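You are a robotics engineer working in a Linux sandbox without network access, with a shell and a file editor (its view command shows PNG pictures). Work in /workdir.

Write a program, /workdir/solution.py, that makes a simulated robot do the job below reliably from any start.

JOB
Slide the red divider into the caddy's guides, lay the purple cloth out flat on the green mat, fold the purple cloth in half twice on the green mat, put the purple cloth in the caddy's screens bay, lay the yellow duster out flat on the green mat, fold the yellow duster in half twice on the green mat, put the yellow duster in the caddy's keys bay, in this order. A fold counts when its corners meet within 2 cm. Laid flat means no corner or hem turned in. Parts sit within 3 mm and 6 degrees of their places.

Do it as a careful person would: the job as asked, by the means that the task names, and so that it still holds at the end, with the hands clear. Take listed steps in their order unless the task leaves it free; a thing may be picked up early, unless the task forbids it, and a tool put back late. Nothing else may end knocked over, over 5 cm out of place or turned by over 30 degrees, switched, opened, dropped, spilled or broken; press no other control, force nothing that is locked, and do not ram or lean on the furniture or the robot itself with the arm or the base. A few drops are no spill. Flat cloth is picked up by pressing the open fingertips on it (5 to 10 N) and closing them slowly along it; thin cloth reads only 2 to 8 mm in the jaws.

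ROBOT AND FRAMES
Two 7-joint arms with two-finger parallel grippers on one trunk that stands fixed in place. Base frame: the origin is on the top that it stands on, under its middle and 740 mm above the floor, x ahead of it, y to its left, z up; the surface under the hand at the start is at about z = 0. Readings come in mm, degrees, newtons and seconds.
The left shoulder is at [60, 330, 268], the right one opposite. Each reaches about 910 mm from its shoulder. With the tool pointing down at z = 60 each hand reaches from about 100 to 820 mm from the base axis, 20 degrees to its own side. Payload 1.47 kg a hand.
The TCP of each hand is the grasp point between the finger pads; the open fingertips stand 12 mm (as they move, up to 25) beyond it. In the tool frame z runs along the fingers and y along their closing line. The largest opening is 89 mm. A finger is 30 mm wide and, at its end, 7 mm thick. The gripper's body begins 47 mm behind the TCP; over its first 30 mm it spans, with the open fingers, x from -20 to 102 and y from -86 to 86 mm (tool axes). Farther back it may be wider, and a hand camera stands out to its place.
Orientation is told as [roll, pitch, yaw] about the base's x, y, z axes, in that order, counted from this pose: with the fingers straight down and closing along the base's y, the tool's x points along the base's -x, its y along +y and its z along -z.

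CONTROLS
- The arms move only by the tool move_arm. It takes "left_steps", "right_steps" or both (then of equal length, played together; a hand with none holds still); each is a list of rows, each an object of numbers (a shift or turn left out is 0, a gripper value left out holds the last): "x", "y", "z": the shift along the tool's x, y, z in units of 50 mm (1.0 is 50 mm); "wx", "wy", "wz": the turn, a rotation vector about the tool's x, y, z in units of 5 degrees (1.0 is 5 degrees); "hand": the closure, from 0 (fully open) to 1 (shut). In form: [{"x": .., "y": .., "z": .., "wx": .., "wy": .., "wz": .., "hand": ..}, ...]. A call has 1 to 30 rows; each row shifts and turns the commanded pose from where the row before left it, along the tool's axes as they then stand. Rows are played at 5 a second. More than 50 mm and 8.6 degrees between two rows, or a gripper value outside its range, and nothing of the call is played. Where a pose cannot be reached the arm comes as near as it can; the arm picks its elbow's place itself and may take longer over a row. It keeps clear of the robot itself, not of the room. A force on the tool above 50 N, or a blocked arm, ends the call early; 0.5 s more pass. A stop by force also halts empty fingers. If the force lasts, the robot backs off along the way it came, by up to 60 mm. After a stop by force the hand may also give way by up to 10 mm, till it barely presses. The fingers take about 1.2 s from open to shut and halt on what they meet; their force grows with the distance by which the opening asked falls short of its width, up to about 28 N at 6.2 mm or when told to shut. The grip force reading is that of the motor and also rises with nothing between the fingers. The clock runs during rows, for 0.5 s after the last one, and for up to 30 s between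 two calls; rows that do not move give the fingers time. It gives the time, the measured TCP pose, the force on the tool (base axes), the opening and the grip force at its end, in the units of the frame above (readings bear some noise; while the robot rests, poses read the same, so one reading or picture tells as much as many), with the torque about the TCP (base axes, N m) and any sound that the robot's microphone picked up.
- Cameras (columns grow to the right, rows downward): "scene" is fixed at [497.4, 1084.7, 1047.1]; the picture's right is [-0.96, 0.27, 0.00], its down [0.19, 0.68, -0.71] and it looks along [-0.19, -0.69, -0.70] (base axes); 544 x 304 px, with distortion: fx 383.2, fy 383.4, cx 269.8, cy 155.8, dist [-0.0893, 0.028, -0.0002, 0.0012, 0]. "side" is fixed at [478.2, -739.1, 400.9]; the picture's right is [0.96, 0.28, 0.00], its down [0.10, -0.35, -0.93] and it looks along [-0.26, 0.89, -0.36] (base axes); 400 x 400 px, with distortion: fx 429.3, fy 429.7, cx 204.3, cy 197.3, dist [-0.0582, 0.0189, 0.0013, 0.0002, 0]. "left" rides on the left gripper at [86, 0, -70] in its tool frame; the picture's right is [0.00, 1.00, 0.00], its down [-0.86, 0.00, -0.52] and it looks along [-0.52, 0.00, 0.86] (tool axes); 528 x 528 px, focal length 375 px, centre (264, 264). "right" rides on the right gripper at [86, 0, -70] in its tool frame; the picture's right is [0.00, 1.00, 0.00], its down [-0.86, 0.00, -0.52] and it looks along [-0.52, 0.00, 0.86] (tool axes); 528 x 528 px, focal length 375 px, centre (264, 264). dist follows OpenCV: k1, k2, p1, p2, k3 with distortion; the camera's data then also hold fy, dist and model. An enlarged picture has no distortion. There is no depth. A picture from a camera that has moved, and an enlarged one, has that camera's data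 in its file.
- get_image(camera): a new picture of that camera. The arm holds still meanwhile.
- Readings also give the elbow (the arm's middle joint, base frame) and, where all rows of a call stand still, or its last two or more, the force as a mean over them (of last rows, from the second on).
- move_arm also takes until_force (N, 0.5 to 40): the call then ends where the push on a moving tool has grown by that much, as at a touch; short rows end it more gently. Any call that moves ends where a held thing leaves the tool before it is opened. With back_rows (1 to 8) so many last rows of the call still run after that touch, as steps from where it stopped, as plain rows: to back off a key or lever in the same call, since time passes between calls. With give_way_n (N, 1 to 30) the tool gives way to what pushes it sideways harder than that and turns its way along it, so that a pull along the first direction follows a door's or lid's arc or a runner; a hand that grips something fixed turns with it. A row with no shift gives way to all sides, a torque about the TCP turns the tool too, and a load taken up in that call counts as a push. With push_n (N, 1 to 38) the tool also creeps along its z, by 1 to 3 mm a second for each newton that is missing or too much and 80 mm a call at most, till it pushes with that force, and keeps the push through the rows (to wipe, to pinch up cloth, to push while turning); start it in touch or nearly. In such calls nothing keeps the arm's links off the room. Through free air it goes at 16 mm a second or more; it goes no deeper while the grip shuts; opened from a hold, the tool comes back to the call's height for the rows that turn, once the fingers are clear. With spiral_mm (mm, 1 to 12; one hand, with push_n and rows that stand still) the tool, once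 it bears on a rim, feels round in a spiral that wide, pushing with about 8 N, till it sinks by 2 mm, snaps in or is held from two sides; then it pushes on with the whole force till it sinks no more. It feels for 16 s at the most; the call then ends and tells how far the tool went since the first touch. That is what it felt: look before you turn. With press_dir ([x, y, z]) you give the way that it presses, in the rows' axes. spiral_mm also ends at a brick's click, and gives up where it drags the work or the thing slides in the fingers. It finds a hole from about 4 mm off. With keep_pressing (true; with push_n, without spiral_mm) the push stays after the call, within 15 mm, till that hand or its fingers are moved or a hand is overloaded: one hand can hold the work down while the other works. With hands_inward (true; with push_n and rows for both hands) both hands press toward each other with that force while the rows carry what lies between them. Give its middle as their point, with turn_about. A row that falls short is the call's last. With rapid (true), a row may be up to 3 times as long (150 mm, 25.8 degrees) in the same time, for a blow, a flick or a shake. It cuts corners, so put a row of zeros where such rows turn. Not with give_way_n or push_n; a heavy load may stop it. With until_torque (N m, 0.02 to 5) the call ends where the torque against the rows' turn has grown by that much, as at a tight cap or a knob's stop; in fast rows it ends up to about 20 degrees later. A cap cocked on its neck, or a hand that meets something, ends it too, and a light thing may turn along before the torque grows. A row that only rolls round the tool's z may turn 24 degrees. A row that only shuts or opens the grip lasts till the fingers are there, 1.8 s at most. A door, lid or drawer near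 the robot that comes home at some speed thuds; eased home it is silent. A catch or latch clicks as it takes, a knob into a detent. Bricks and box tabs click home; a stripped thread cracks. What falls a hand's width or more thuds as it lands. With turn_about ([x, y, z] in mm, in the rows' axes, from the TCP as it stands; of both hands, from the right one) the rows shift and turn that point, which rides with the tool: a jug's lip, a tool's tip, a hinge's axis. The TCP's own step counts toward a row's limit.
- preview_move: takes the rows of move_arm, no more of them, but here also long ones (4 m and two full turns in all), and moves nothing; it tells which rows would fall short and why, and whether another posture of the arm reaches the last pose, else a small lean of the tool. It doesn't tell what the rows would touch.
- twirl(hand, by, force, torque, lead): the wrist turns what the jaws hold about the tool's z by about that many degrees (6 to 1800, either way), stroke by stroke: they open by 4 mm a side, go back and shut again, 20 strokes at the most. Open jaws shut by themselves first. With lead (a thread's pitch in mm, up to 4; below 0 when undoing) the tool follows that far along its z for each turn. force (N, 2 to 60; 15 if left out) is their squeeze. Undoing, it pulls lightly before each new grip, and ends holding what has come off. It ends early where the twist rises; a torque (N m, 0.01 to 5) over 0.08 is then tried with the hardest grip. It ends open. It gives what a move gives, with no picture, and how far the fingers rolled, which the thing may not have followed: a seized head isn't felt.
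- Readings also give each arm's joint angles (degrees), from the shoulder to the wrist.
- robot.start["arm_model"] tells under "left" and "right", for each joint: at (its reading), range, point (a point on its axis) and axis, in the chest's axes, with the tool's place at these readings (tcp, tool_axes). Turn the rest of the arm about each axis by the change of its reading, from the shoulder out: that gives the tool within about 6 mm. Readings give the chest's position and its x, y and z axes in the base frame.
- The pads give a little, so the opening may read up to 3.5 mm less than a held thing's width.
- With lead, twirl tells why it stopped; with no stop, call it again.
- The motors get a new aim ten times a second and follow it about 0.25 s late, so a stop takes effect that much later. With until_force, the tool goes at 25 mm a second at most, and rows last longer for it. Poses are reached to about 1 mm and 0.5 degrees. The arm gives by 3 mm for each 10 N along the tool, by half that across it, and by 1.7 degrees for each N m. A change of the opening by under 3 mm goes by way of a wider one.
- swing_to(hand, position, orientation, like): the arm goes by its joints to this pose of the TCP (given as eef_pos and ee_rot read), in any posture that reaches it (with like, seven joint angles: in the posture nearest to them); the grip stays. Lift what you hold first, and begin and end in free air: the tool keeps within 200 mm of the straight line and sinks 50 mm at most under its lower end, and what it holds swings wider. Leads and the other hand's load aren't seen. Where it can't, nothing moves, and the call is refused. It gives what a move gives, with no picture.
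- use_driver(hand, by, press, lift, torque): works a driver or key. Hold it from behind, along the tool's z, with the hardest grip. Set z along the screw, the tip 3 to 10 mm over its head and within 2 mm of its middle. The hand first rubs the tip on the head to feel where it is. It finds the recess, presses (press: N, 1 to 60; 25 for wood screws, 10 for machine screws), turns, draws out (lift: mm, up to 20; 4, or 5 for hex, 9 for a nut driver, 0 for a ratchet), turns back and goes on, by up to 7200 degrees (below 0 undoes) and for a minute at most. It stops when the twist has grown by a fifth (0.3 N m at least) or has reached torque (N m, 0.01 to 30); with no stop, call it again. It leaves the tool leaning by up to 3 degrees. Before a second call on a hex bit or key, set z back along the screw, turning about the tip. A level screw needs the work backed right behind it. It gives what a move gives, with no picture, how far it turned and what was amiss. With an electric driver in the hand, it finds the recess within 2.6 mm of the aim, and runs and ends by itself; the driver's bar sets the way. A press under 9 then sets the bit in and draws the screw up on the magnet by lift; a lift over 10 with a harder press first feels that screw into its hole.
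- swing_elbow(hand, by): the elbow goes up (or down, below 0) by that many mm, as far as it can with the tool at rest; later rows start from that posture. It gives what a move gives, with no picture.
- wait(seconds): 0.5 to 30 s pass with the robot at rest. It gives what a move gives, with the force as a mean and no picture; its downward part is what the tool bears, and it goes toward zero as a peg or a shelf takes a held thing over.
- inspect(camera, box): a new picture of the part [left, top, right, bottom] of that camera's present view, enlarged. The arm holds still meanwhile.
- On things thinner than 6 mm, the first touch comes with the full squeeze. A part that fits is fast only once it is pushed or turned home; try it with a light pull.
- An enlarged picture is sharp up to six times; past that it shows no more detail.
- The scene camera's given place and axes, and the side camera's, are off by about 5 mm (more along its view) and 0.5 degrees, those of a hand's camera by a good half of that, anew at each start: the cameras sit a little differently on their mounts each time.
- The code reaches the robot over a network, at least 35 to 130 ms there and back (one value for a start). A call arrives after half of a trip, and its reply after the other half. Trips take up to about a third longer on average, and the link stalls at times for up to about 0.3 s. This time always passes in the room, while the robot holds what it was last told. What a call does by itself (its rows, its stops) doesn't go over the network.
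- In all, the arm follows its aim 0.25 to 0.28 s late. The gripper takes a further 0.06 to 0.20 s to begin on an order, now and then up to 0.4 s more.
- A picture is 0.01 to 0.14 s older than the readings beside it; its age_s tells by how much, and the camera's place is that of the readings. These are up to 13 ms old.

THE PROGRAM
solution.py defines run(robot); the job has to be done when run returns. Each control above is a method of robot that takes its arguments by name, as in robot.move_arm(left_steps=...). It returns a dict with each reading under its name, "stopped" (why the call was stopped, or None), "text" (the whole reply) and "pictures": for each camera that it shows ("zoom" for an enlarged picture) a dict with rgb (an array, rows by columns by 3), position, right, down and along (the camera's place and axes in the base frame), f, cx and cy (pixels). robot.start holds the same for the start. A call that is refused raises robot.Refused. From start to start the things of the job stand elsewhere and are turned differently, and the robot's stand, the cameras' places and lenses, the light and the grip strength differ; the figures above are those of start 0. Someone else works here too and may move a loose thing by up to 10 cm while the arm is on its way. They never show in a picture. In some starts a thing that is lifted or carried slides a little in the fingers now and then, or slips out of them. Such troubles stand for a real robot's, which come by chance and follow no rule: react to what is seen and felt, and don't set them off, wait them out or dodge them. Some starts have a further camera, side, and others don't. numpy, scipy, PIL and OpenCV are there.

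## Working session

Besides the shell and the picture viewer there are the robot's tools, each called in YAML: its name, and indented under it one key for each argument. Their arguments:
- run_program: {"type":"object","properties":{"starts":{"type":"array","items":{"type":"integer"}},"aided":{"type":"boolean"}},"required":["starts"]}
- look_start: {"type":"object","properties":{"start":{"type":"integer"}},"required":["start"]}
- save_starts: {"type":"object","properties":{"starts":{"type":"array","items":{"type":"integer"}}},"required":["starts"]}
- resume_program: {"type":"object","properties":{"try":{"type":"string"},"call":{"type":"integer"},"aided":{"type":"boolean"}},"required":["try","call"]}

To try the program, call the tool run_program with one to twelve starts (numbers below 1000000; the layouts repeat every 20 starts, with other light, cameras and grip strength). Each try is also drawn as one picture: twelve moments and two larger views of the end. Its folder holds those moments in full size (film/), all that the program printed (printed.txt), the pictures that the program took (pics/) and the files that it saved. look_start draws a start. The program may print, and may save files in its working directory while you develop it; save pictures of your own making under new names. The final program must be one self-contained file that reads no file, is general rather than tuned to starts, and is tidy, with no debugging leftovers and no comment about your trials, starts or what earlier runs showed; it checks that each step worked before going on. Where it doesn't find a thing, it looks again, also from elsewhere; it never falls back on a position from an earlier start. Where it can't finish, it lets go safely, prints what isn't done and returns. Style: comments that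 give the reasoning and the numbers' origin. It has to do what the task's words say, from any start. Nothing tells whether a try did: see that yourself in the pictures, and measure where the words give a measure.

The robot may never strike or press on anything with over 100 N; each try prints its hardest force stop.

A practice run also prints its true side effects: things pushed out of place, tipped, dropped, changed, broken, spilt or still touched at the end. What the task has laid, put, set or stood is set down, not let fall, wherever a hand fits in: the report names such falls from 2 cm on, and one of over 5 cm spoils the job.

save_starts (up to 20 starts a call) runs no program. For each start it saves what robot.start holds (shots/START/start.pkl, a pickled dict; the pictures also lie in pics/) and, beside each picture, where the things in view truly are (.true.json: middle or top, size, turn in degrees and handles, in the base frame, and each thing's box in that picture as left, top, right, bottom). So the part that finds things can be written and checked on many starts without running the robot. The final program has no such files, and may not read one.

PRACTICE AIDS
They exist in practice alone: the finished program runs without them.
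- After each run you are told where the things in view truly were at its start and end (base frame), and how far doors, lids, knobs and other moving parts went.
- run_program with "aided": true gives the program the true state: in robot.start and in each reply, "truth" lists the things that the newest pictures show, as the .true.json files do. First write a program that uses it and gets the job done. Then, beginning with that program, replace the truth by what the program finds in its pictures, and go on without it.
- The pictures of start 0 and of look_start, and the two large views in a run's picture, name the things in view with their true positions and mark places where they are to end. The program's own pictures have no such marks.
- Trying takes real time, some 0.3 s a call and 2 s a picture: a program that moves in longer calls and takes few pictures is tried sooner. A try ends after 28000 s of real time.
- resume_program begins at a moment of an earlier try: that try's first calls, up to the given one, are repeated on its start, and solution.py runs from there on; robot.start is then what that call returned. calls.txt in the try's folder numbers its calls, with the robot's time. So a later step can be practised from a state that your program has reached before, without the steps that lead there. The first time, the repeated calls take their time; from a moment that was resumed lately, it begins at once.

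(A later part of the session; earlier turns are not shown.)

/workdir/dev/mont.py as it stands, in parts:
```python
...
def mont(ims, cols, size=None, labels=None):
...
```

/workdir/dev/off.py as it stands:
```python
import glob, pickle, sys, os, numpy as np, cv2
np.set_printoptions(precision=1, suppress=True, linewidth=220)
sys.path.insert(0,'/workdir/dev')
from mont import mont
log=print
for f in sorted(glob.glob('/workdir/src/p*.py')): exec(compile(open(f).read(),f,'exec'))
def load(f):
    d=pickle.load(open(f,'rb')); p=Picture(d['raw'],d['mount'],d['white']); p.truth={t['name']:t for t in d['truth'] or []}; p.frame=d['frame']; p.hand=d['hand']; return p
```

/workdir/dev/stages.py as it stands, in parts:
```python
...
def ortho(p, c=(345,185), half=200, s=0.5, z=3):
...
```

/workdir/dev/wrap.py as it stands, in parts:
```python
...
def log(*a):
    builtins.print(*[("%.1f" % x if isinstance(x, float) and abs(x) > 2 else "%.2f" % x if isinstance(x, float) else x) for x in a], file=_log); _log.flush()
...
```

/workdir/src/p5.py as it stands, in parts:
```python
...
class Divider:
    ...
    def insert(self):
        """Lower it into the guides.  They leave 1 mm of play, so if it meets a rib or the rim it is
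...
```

View /workdir/tmp/m.png

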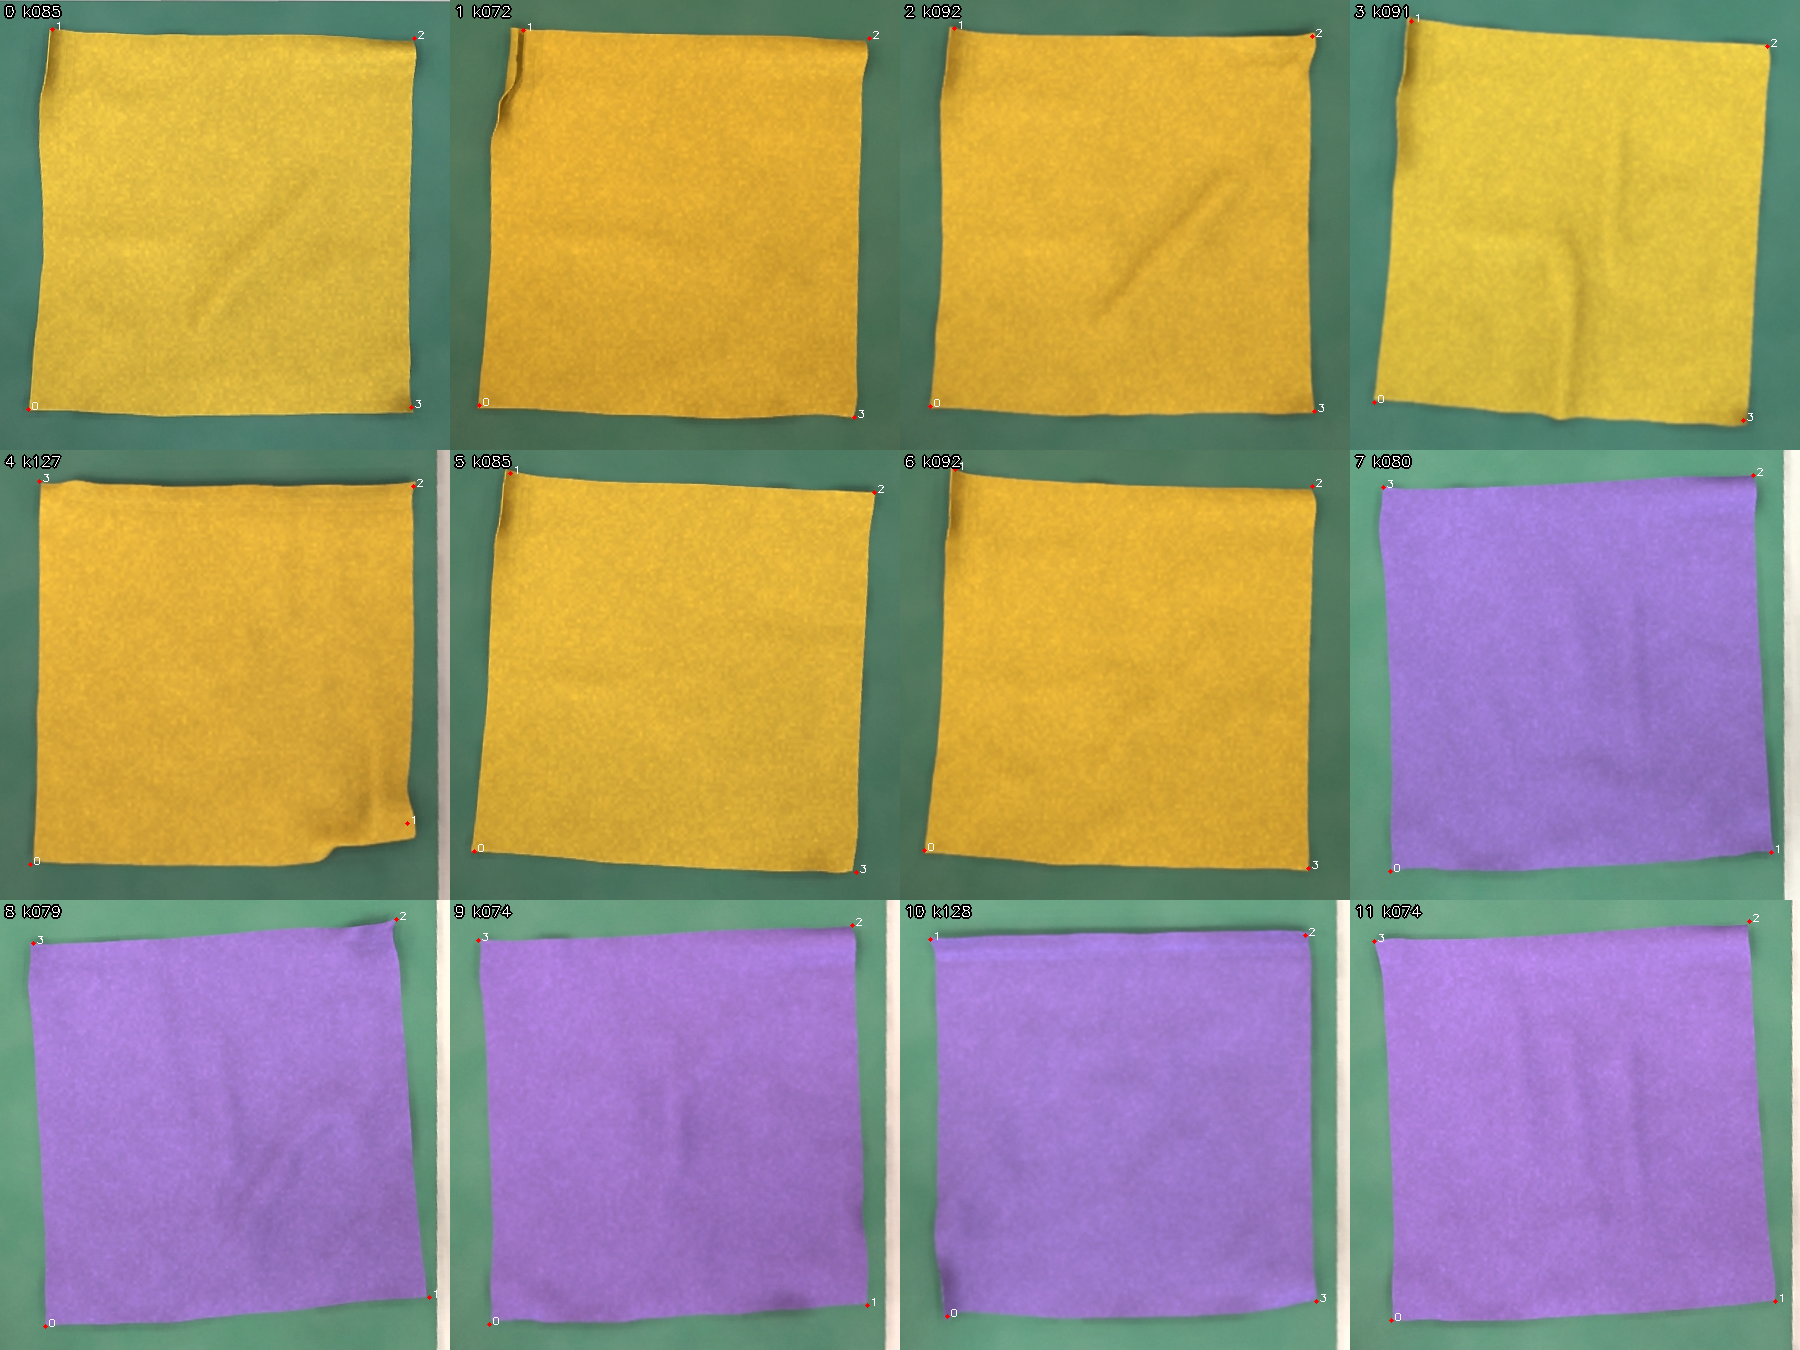

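```bash
cd /workdir && cat dev/unf.py; cat dev/stages.py | head -60; grep -h "^SHAPE" runs/063_start0/log.txt | cut -c1-60
```

```text
import sys; sys.path.insert(0,'/workdir/dev')
from stages import *
ims=[];L=[]
for d in sorted(glob.glob('/workdir/runs/%s_*'%sys.argv[1]),key=lambda d:int(d.split('start')[1])):
    on=False
    for l in open(d+'/log.txt'):
        if l.startswith('DRAG'): on=True
        m=re.match(r"SHAPE (k\d+) cover",l)
        if m and on:
            on=False; ims.append(ortho(load(d+'/'+m.group(1)+'.pkl'),(355,168),150,0.75,3)); L.append(d.split('start')[1]+' '+m.group(1))
o=np.argsort([i[...,2].mean()>i[...,0].mean() for i in ims],kind='stable')
cv2.imwrite('/workdir/tmp/m.png',mont([ims[i] for i in o],8,None,[L[i] for i in o]))
exec(open('/workdir/dev/off.py').read())
import re
def ortho(p, c=(345,185), half=200, s=0.5, z=3):
    n=int(2*half*s); u=(np.arange(n)+.5)/s-half
    Y,X=np.meshgrid(c[1]-u,c[0]-u)
    uv=p.pixels(np.dstack([X,Y,np.full_like(X,z)])).astype(np.float32)-.5
    im=cv2.remap(np.ascontiguousarray(p.raw["rgb"][:,:,::-1]),uv[...,0],uv[...,1],cv2.INTER_LINEAR)
    im=cv2.convertScaleAbs(im,alpha=min(1.8,235/np.percentile(im,99)))
    for t in p.truth.values():
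        for i,k in enumerate(t.get("own_corners",[])):
            u,v=int((c[1]-k[1]+half)*s),int((c[0]-k[0]+half)*s)
            cv2.circle(im,(u,v),2,(0,0,255),-1); cv2.putText(im,"%d"%i,(u+3,v),0,0.35,(255,255,255),1)
    return im
if __name__=="__main__":
    s=float(sys.argv[1]); cols=int(sys.argv[2]); ims=[];L=[]
    for d in sys.argv[3:]:
        d,_,sl=d.partition(':')
        txt=open(d+'/log.txt').read()
        ks=re.findall(r"SHAPE (k\d+)",txt) or re.findall(r"TRUTH (k\d+).*\nSHAPE",txt)
        if sl: ks=eval("ks[%s]"%sl)
        for k in ks:
            p=load(d+'/'+k+'.pkl'); c=p.place[:2] if abs(p.place[1]-185)>150 else (345,185)
            ims.append(ortho(p,c,s=s)); L.append(d.split('start')[1]+' '+k)
        while len(ims)%cols and not os.environ.get('PACK'): ims.append(ims[0]*0); L.append('')
    cv2.imwrite('/workdir/tmp/m.png',mont(ims,cols,None,L))
SHAPE k023 cover 0.28 corners [[390, 552], [427, 387], [513,
SHAPE k033
SHAPE k044
SHAPE k050
SHAPE k064 cover 0.95 corners [[239, 307], [230, 57], [473, 
SHAPE k073 cover 0.99 corners [[212, 56], [464, 52], [467, 2
SHAPE k085 cover 1.00 corners [[212, 56], [464, 52], [466, 3
SHAPE k108 cover 0.54 corners [[296, 302], [306, 29], [427, 
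SHAPE k122 cover 0.27 corners [[306, 331], [296, 172], [430,
SHAPE k136 cover 0.30 corners [[302, 323], [298, 175], [436,
SHAPE k149 cover 0.29 corners [[343, -79], [352, -222], [486
```

```bash
cd /workdir && python3 dev/stages.py 0.9 5 runs/063_start0:1:6 runs/063_start1:1:6 runs/063_start2:1:6 runs/063_start6:1:6  runs/063_start4:1:6
```

```text
(no output)
```

View /workdir/tmp/m.png

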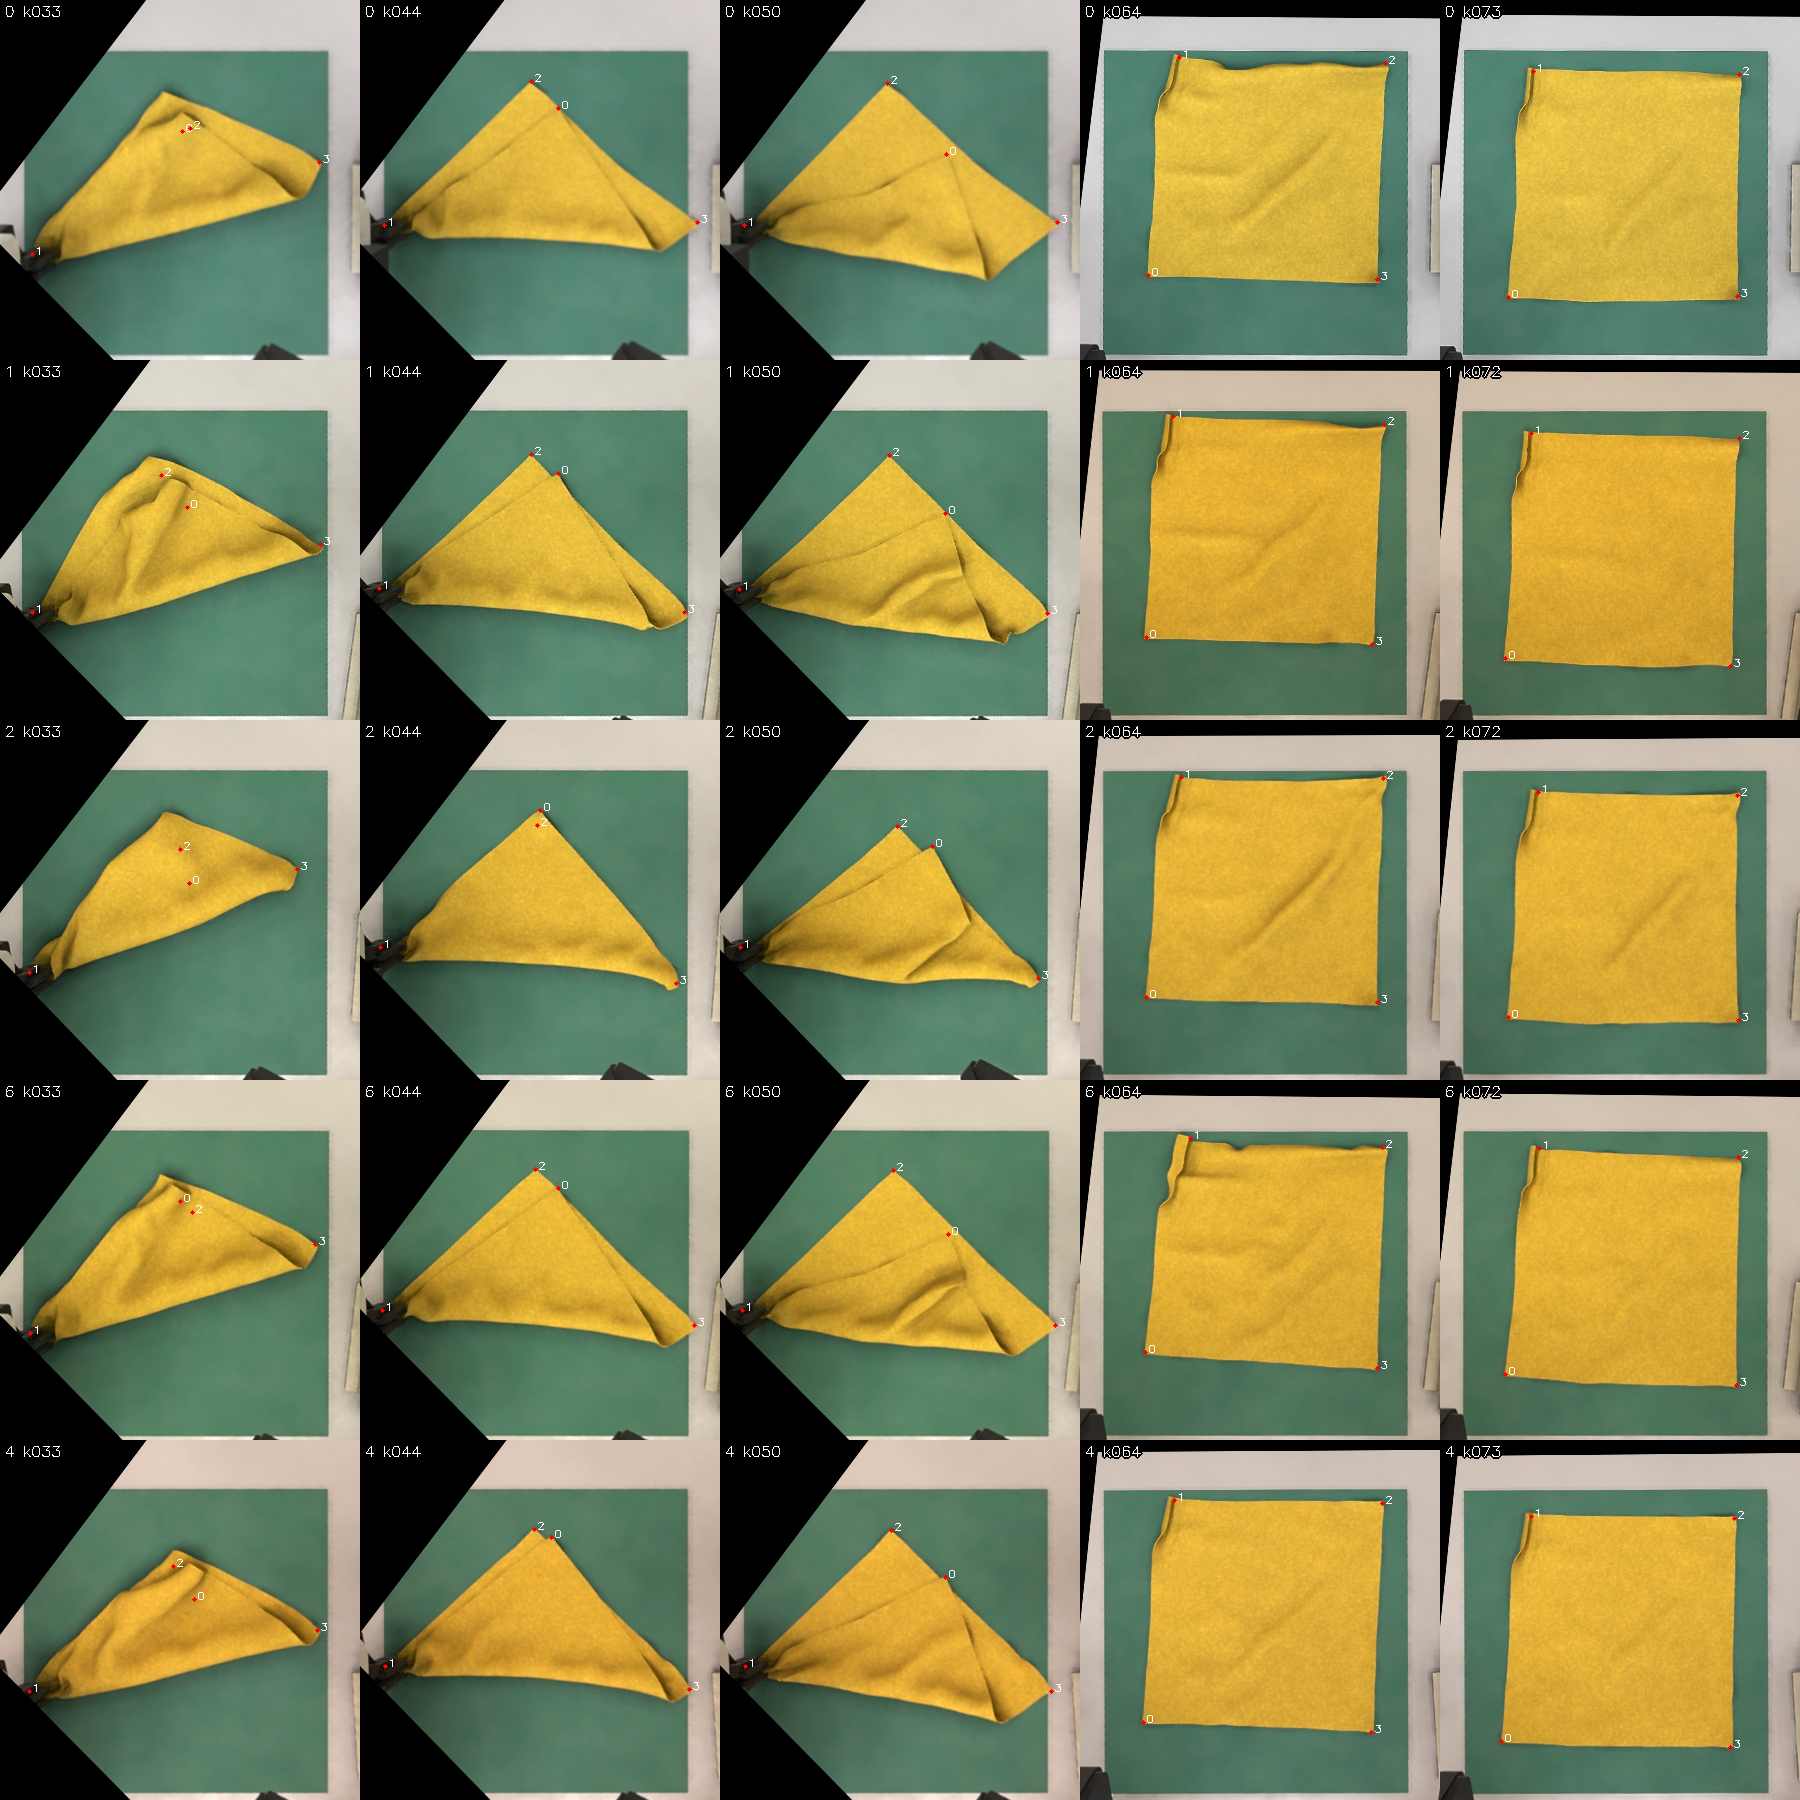

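```bash
cd /workdir && cat > dev/st.py <<'EOF'
# st.py RUN[,RUN] MARK scale cols : strips, cropped
import sys; sys.path.insert(0,'/workdir/dev')
from stages import *
ims=[];L=[]
s=float(sys.argv[3])
for run in sys.argv[1].split(','):
  for d in sorted(glob.glob('/workdir/runs/%s_*'%run),key=lambda d:int(re.search(r'start(\d+)',d).group(1))):
    ks=[];n=d.split('start')[1]
    for l in open(d+'/log.txt'):
        m=re.match(r"SHAPE (k\d+) .*corners (\[\[.*?\]\])",l)
        if m: ks.append((m.group(1),np.mean(eval(m.group(2)),0)))
        if re.match(sys.argv[2],l):
            k,c=ks[-1]; im=ortho(load(d+'/'+k+'.pkl'),c,150,s,6); ims.append(np.ascontiguousarray(im[int(65*s):int(235*s)])); L.append(run+'.'+n+' '+k)
cv2.imwrite('/workdir/tmp/m.png',mont(ims,int(sys.argv[4]),None,L))
EOF
python3 dev/st.py 063 FOLD1 2 3; cat src/p4.py; cat src/p2.py
```

```text
# ------------------------------------------------------------ seeing a cloth

# A place on a cloth's outline and the way into the cloth from there.
Edge = namedtuple("Edge", "place inward")


class Shape:
    """A cloth as seen from above."""

    def __init__(self, picture, pixels, z):
        self.picture, self.z = picture, z
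        self.whole = picture.margin(pixels).min() > 2
        points = picture.on_level(pixels, z)
        if cv2.contourArea(points.astype(np.float32), True) < 0:
            points = points[::-1]
        points = gaussian_filter1d(points, 1.0, axis=0, mode="wrap")
        points = np.vstack([points, points[:1]])
        way = np.r_[0, np.cumsum(np.linalg.norm(np.diff(points, axis=0), axis=1))]
        # Anticlockwise, a point for each mm.
        self.outline = np.stack([np.interp(np.arange(way[-1]), way, c) for c in points.T], 1)
        self.middle = self.outline.mean(0)
        self.cover = area(self.outline) / CLOTH_SIDE ** 2
        self.corners = self.fit_corners()

    def fit_corners(self):
        """Where the lines through the middle parts of the four sides meet, anticlockwise."""
        corners = Rect.around(self.outline).corners
        for _ in range(2):
            normals, offsets = [], []
            for a, b in zip(corners, np.roll(corners, -1, 0)):
                along, depth = ((self.outline - a) @ v / length(b - a) ** 2 for v in (b - a, perp(b - a)))
                side = self.outline[(np.abs(along - 0.5) < 0.36) & (depth < 0.2)]
                if len(side) < 20:
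                    return corners
                line = cv2.fitLine(side.astype(np.float32), cv2.DIST_L1, 0, 0.01, 0.01)[:, 0]
                normals.append(perp(line[:2]))
                offsets.append(normals[-1] @ line[2:])
            if max(abs(normals[i - 1] @ normals[i]) for i in range(4)) > 0.4:
                return corners
            corners = np.array([np.linalg.solve([normals[i - 1], normals[i]], [offsets[i - 1], offsets[i]])
                                for i in range(4)], float)
        return corners

    def sides(self):
        """The lengths of the sides; side i runs from corner i to the next."""
        return np.linalg.norm(np.roll(self.corners, -1, 0) - self.corners, axis=1)

    def missing(self):
        """How far the cloth stays short of each corner."""
        return cKDTree(self.outline).query(self.corners)[0]

    def crooked(self):
        """How far each hem strays from its line."""
        lines = np.linspace(self.corners, np.roll(self.corners, -1, 0), 41)[5:-5]
        return cKDTree(self.outline).query(lines)[0].max(0)

    def side_edge(self, i, share=0.5):
        """The point at that share of side i."""
        a, b = self.corners[i % 4], self.corners[(i + 1) % 4]
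        return Edge(a + (b - a) * share, unit(perp(b - a)))

    def side_toward(self, direction):
        return int(np.argmax((self.corners + np.roll(self.corners, -1, 0)) @ direction))

    def point(self, index):
        return self.outline[np.mod(index, len(self.outline))]

    def index(self, place):
        return int(np.argmin(np.linalg.norm(self.outline - place, axis=1)))

    def turns(self, reach):
        """By how much the outline turns at each point, taken over that reach to either side."""
        a, b = self.outline - np.roll(self.outline, reach, 0), np.roll(self.outline, -reach, 0) - self.outline
        return np.degrees(np.arctan2(a[:, 0] * b[:, 1] - a[:, 1] * b[:, 0], (a * b).sum(1)))

    def tips(self):
        """The indices at which the outline turns by over 35 degrees."""
        turns = (self.turns(8) + self.turns(20)) / 2
        return np.flatnonzero((turns == maximum_filter1d(turns, 31, mode="wrap")) & (turns > 35))

    def cornerlike(self, tip):
        """The cloth's own corners stand far out and are square at any reach (78 degrees, with blur)."""
        return length(self.point(tip) - self.middle) - sum(abs(self.turns(reach)[tip] - 78) for reach in (8, 16, 24))

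    def hem(self, tip, way, inset):
        """The edge at that inset from a tip, going anticlockwise (way 1) or clockwise (-1)."""
        edge = self.point(tip + way * (max(6, inset - 16) + np.arange(32)))
        inward, middle = way * unit(perp(edge[-1] - edge[0])), self.point(tip + way * inset)
        return Edge(middle + inward * ((edge - middle) @ inward).min(), inward)

    def bulge(self, first, count):
        """How far a stretch of the outline strays from its chord."""
        points = self.point(first + np.sign(count) * np.arange(abs(count) + 1)) - self.point(first)
        return np.abs(points @ unit(perp(points[-1]))).max()

    def straight(self, tip, way):
        """How far the outline runs straight from a tip."""
        return next((count for count in range(20, 140, 4) if self.bulge(tip, way * count) > 7), 140) - 8

    def bare_sides(self):
        """The stretches (flaw, first tip, last tip) that look like a whole side between square corners."""
        found = []
        for first, last in itertools.permutations(self.tips(), 2):
            chord, count = self.point(last) - self.point(first), (last - first) % len(self.outline)
            if abs(length(chord) - CLOTH_SIDE + 8) < 28 and count < 1.15 * CLOTH_SIDE:
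                skew = max(abs((self.point(tip + way * reach) - self.point(tip)) @ unit(chord))
                           for tip, way in ((first, -1), (last, 1)) for reach in (20, 45))
                found.append((self.bulge(first, count) + skew + abs(length(chord) - CLOTH_SIDE + 4) / 2, first, last))
        log("BARE", [(round(f), self.point(a).round().tolist(), self.point(b).round().tolist()) for f, a, b in found])  # DEV
        return [side for side in found if side[0] < 42]

# ------------------------------------------------------------------- cameras

# Each colour as a score that is positive on it, from r = (R - G) / sum and
# b = (B - G) / sum with the table balanced to grey.  The limits lie half way
# between the table (0, 0) or the mat (-0.15, -0.05) and purple (0.06, 0.19),
# yellow (0.08, -0.24) or red (0.33, 0); second terms shut out wood and blue.
COLOURS = {
    "green": lambda r, b: np.minimum(-r - 0.07, 0.04 - b),
    "purple": lambda r, b: np.minimum(b + 0.3 * r - 0.08, r + 0.09),
    "yellow": lambda r, b: np.minimum(-b - 0.14, -b - 1.7 * r),
    "red": lambda r, b: r - 0.12 - np.abs(b),
}


class Picture:
    """A picture with its camera; mount corrects the camera's place and axes."""

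    def __init__(self, raw, mount=np.zeros(6), white=None):
        self.raw = raw
        rgb = cv2.GaussianBlur(raw["rgb"].astype(np.float32), (0, 0), 0.7)
        if white is None:
            pale = (rgb.min(2) > 0.7 * rgb.max(2)) & (rgb.min(2) > 60)
            white = np.median(rgb[pale], 0) if pale.any() else np.ones(3)
        self.white = white
        self.rgb = (rgb * white.mean() / white).astype(np.float32)
        self.centre = np.array([raw["cx"], raw["cy"]])
        self.remount(mount)

    def remount(self, mount):
        axes = np.array([self.raw[name] for name in ("right", "down", "along")]).T
        self.place = self.raw["position"] + axes @ mount[:3]
        self.axes = axes @ turned(mount[3:])

    def pixels(self, points):
        local = (points - self.place) @ self.axes
        return self.centre + self.raw["f"] * local[..., :2] / np.maximum(local[..., 2:], 1)

    def rays(self, pixels):
        return (pixels - self.centre) / self.raw["f"] @ self.axes.T[:2] + self.axes[:, 2]

    def on_level(self, pixels, z):
        rays = self.rays(pixels)
        return self.place[:2] + rays[..., :2] * (z - self.place[2]) / np.minimum(rays[..., 2:], -1e-3)

    def margin(self, pixels):
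        """How many pixels from the picture's border."""
        return np.minimum(pixels, self.rgb.shape[1::-1] - pixels).min(-1)

    def plan(self, rect, z, scale):
        """A level rectangle's brightness, with scale pixels a mm, and each pixel's place."""
        u, v = ((np.arange(n) - (n - 1) / 2) / scale for n in np.round(rect.size * scale).astype(int))
        places = rect.middle + np.dstack(np.meshgrid(u, v)) @ rect.axes
        pixels = self.pixels(np.dstack([places, np.full(places.shape[:2], z)])) - 0.5
        return cv2.remap(self.rgb.mean(2), pixels.astype(np.float32), None, cv2.INTER_LINEAR), places

    def score(self, colour):
        red, green, blue = cv2.split(self.rgb)
        total = red + green + blue + 20  # 20 keeps the grain of dark parts colourless
        return COLOURS[colour]((red - green) / total, (blue - green) / total)

    def blobs(self, colour, z, least):
        """Outlines, in fractions of pixels, of the patches of over least mm2, largest first."""
        score = self.score(colour)
        slope = np.dstack(np.gradient(score)[::-1])
        mask = cv2.morphologyEx((score > 0).astype(np.uint8), cv2.MORPH_CLOSE, np.ones((3, 3)))
        found = []
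        for contour in cv2.findContours(mask, cv2.RETR_EXTERNAL, cv2.CHAIN_APPROX_NONE)[0]:
            u, v = contour[:, 0].T
            to_edge = -slope[v, u] * (score[v, u] / ((slope[v, u] ** 2).sum(1) + 1e-9))[:, None]
            pixels = contour[:, 0] + 0.5 + np.clip(to_edge, -1, 1)
            places = self.on_level(pixels, z)
            if WORKPLACE.outside(places.mean(0)) < 0 and area(places) > least:
                found.append(pixels)
        return sorted(found, key=area, reverse=True)


class Eyes:
    """The two hand cameras."""

    def __init__(self, robot, arms):
        self.robot, self.arms = robot, arms
        self.mount = {hand: np.zeros(6) for hand in HANDS}
        self.white = dict.fromkeys(HANDS)

    def snap(self, hand, point=None, width=None):
        """A picture from where the hand is, enlarged to that width round a point if one is given."""
        if point is None:
            raw = self.robot.get_image(camera=hand)["pictures"][hand]
        else:
            whole = self.robot.start["pictures"][hand]
            whole = FIRST_PICS[hand]  # DEV
            size = len(whole["rgb"])
            place, axes = self.arms.frame(hand)
            x, y, z = (point - place) @ axes - CAMERA_IN_TOOL
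            scale = whole["f"] / (0.86 * z - 0.52 * x)  # 0.86, 0.52: the camera's tilt on the hand
            half = np.clip(scale * width / 2, size / 12, size / 2)
            middle = np.clip(size / 2 + scale * np.array([y, -0.86 * x - 0.52 * z]), half, size - half)
            box = [int(v) for v in (*middle - half, *middle + half)]
            raw = self.robot.inspect(camera=hand, box=box)["pictures"]["zoom"]
        keep(hand, raw, self)  # DEV
        return Picture(raw, self.mount[hand], self.white[hand])

    def go_to(self, hand, camera, yaw=None, pitch=19.0, gap=WIDE_OPEN):
        """Put the camera at a place.  At a pitch of 19 degrees the part of the
        picture that the fingers leave free is centred straight below it."""
        yaw = easy_yaw(hand, camera) if yaw is None else nearest(yaw, easy_yaw(hand, camera))
        lean = toward(yaw) * pitch
        self.arms.go({hand: Way(camera - tool_axes(yaw, lean) @ CAMERA_IN_TOOL, yaw, lean, gap)}, rest=2)

    def look(self, hand, *view, **options):
        self.go_to(hand, *view, **options)
        return self.snap(hand)

    def calibrate(self, hand, spot):
        """Find the camera's true mount, as that for which the mat's edges seen from
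        four sides fall on one rectangle.  Returns the rectangle."""
        turns = np.array([120, 40, -40, -120])
        if self.arms.yaw(hand) < easy_yaw(hand, spot):
            turns = -turns
        pictures = [self.look(hand, at(spot, height), easy_yaw(hand, spot) + turn, pitch)
                    for turn, pitch, height in zip(turns, (14, 34, 30, 12), (370, 290, 400, 330))]
        self.white[hand] = np.median([p.white / p.white.mean() for p in pictures], 0)
        pictures = [p for p in pictures if p.blobs("green", MAT_TOP, 30000)]
        if len(pictures) < 3:
            return None
        edges = [p.blobs("green", MAT_TOP, 30000)[0] for p in pictures]
        edges = [e[p.margin(e) > 4][::3] for p, e in zip(pictures, edges)]

        def places(mount):
            for picture in pictures:
                picture.remount(mount)
            return np.vstack([p.on_level(e, MAT_TOP) for p, e in zip(pictures, edges)])

        def misfit(x, used):
            # The mount is known to within about 3 mm and 0.3 degrees.
            expected = x[:6] / [3, 3, 3, 0.3, 0.3, 0.3]
            return np.r_[Rect(x[6:8], x[8], x[9:]).outside(places(x[:6])[used]), expected]

        mat = Rect.around(places(np.zeros(6)))
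        x = np.r_[np.zeros(6), mat.middle, mat.angle, mat.size]
        for limit in (12, 4, 1.5):  # sheds the edges of whatever hides a part of the mat
            used = np.abs(misfit(x, slice(None))[:-6]) < limit
            x = least_squares(misfit, x, args=(used,)).x
        self.mount[hand] = x[:6]
        log("CALIB", hand, np.round(x, 2).tolist(), used.mean(), misfit(x, used).std())  # DEV
        return Rect(x[6:8], x[8], x[9:]) if used.mean() > 0.5 else None
```

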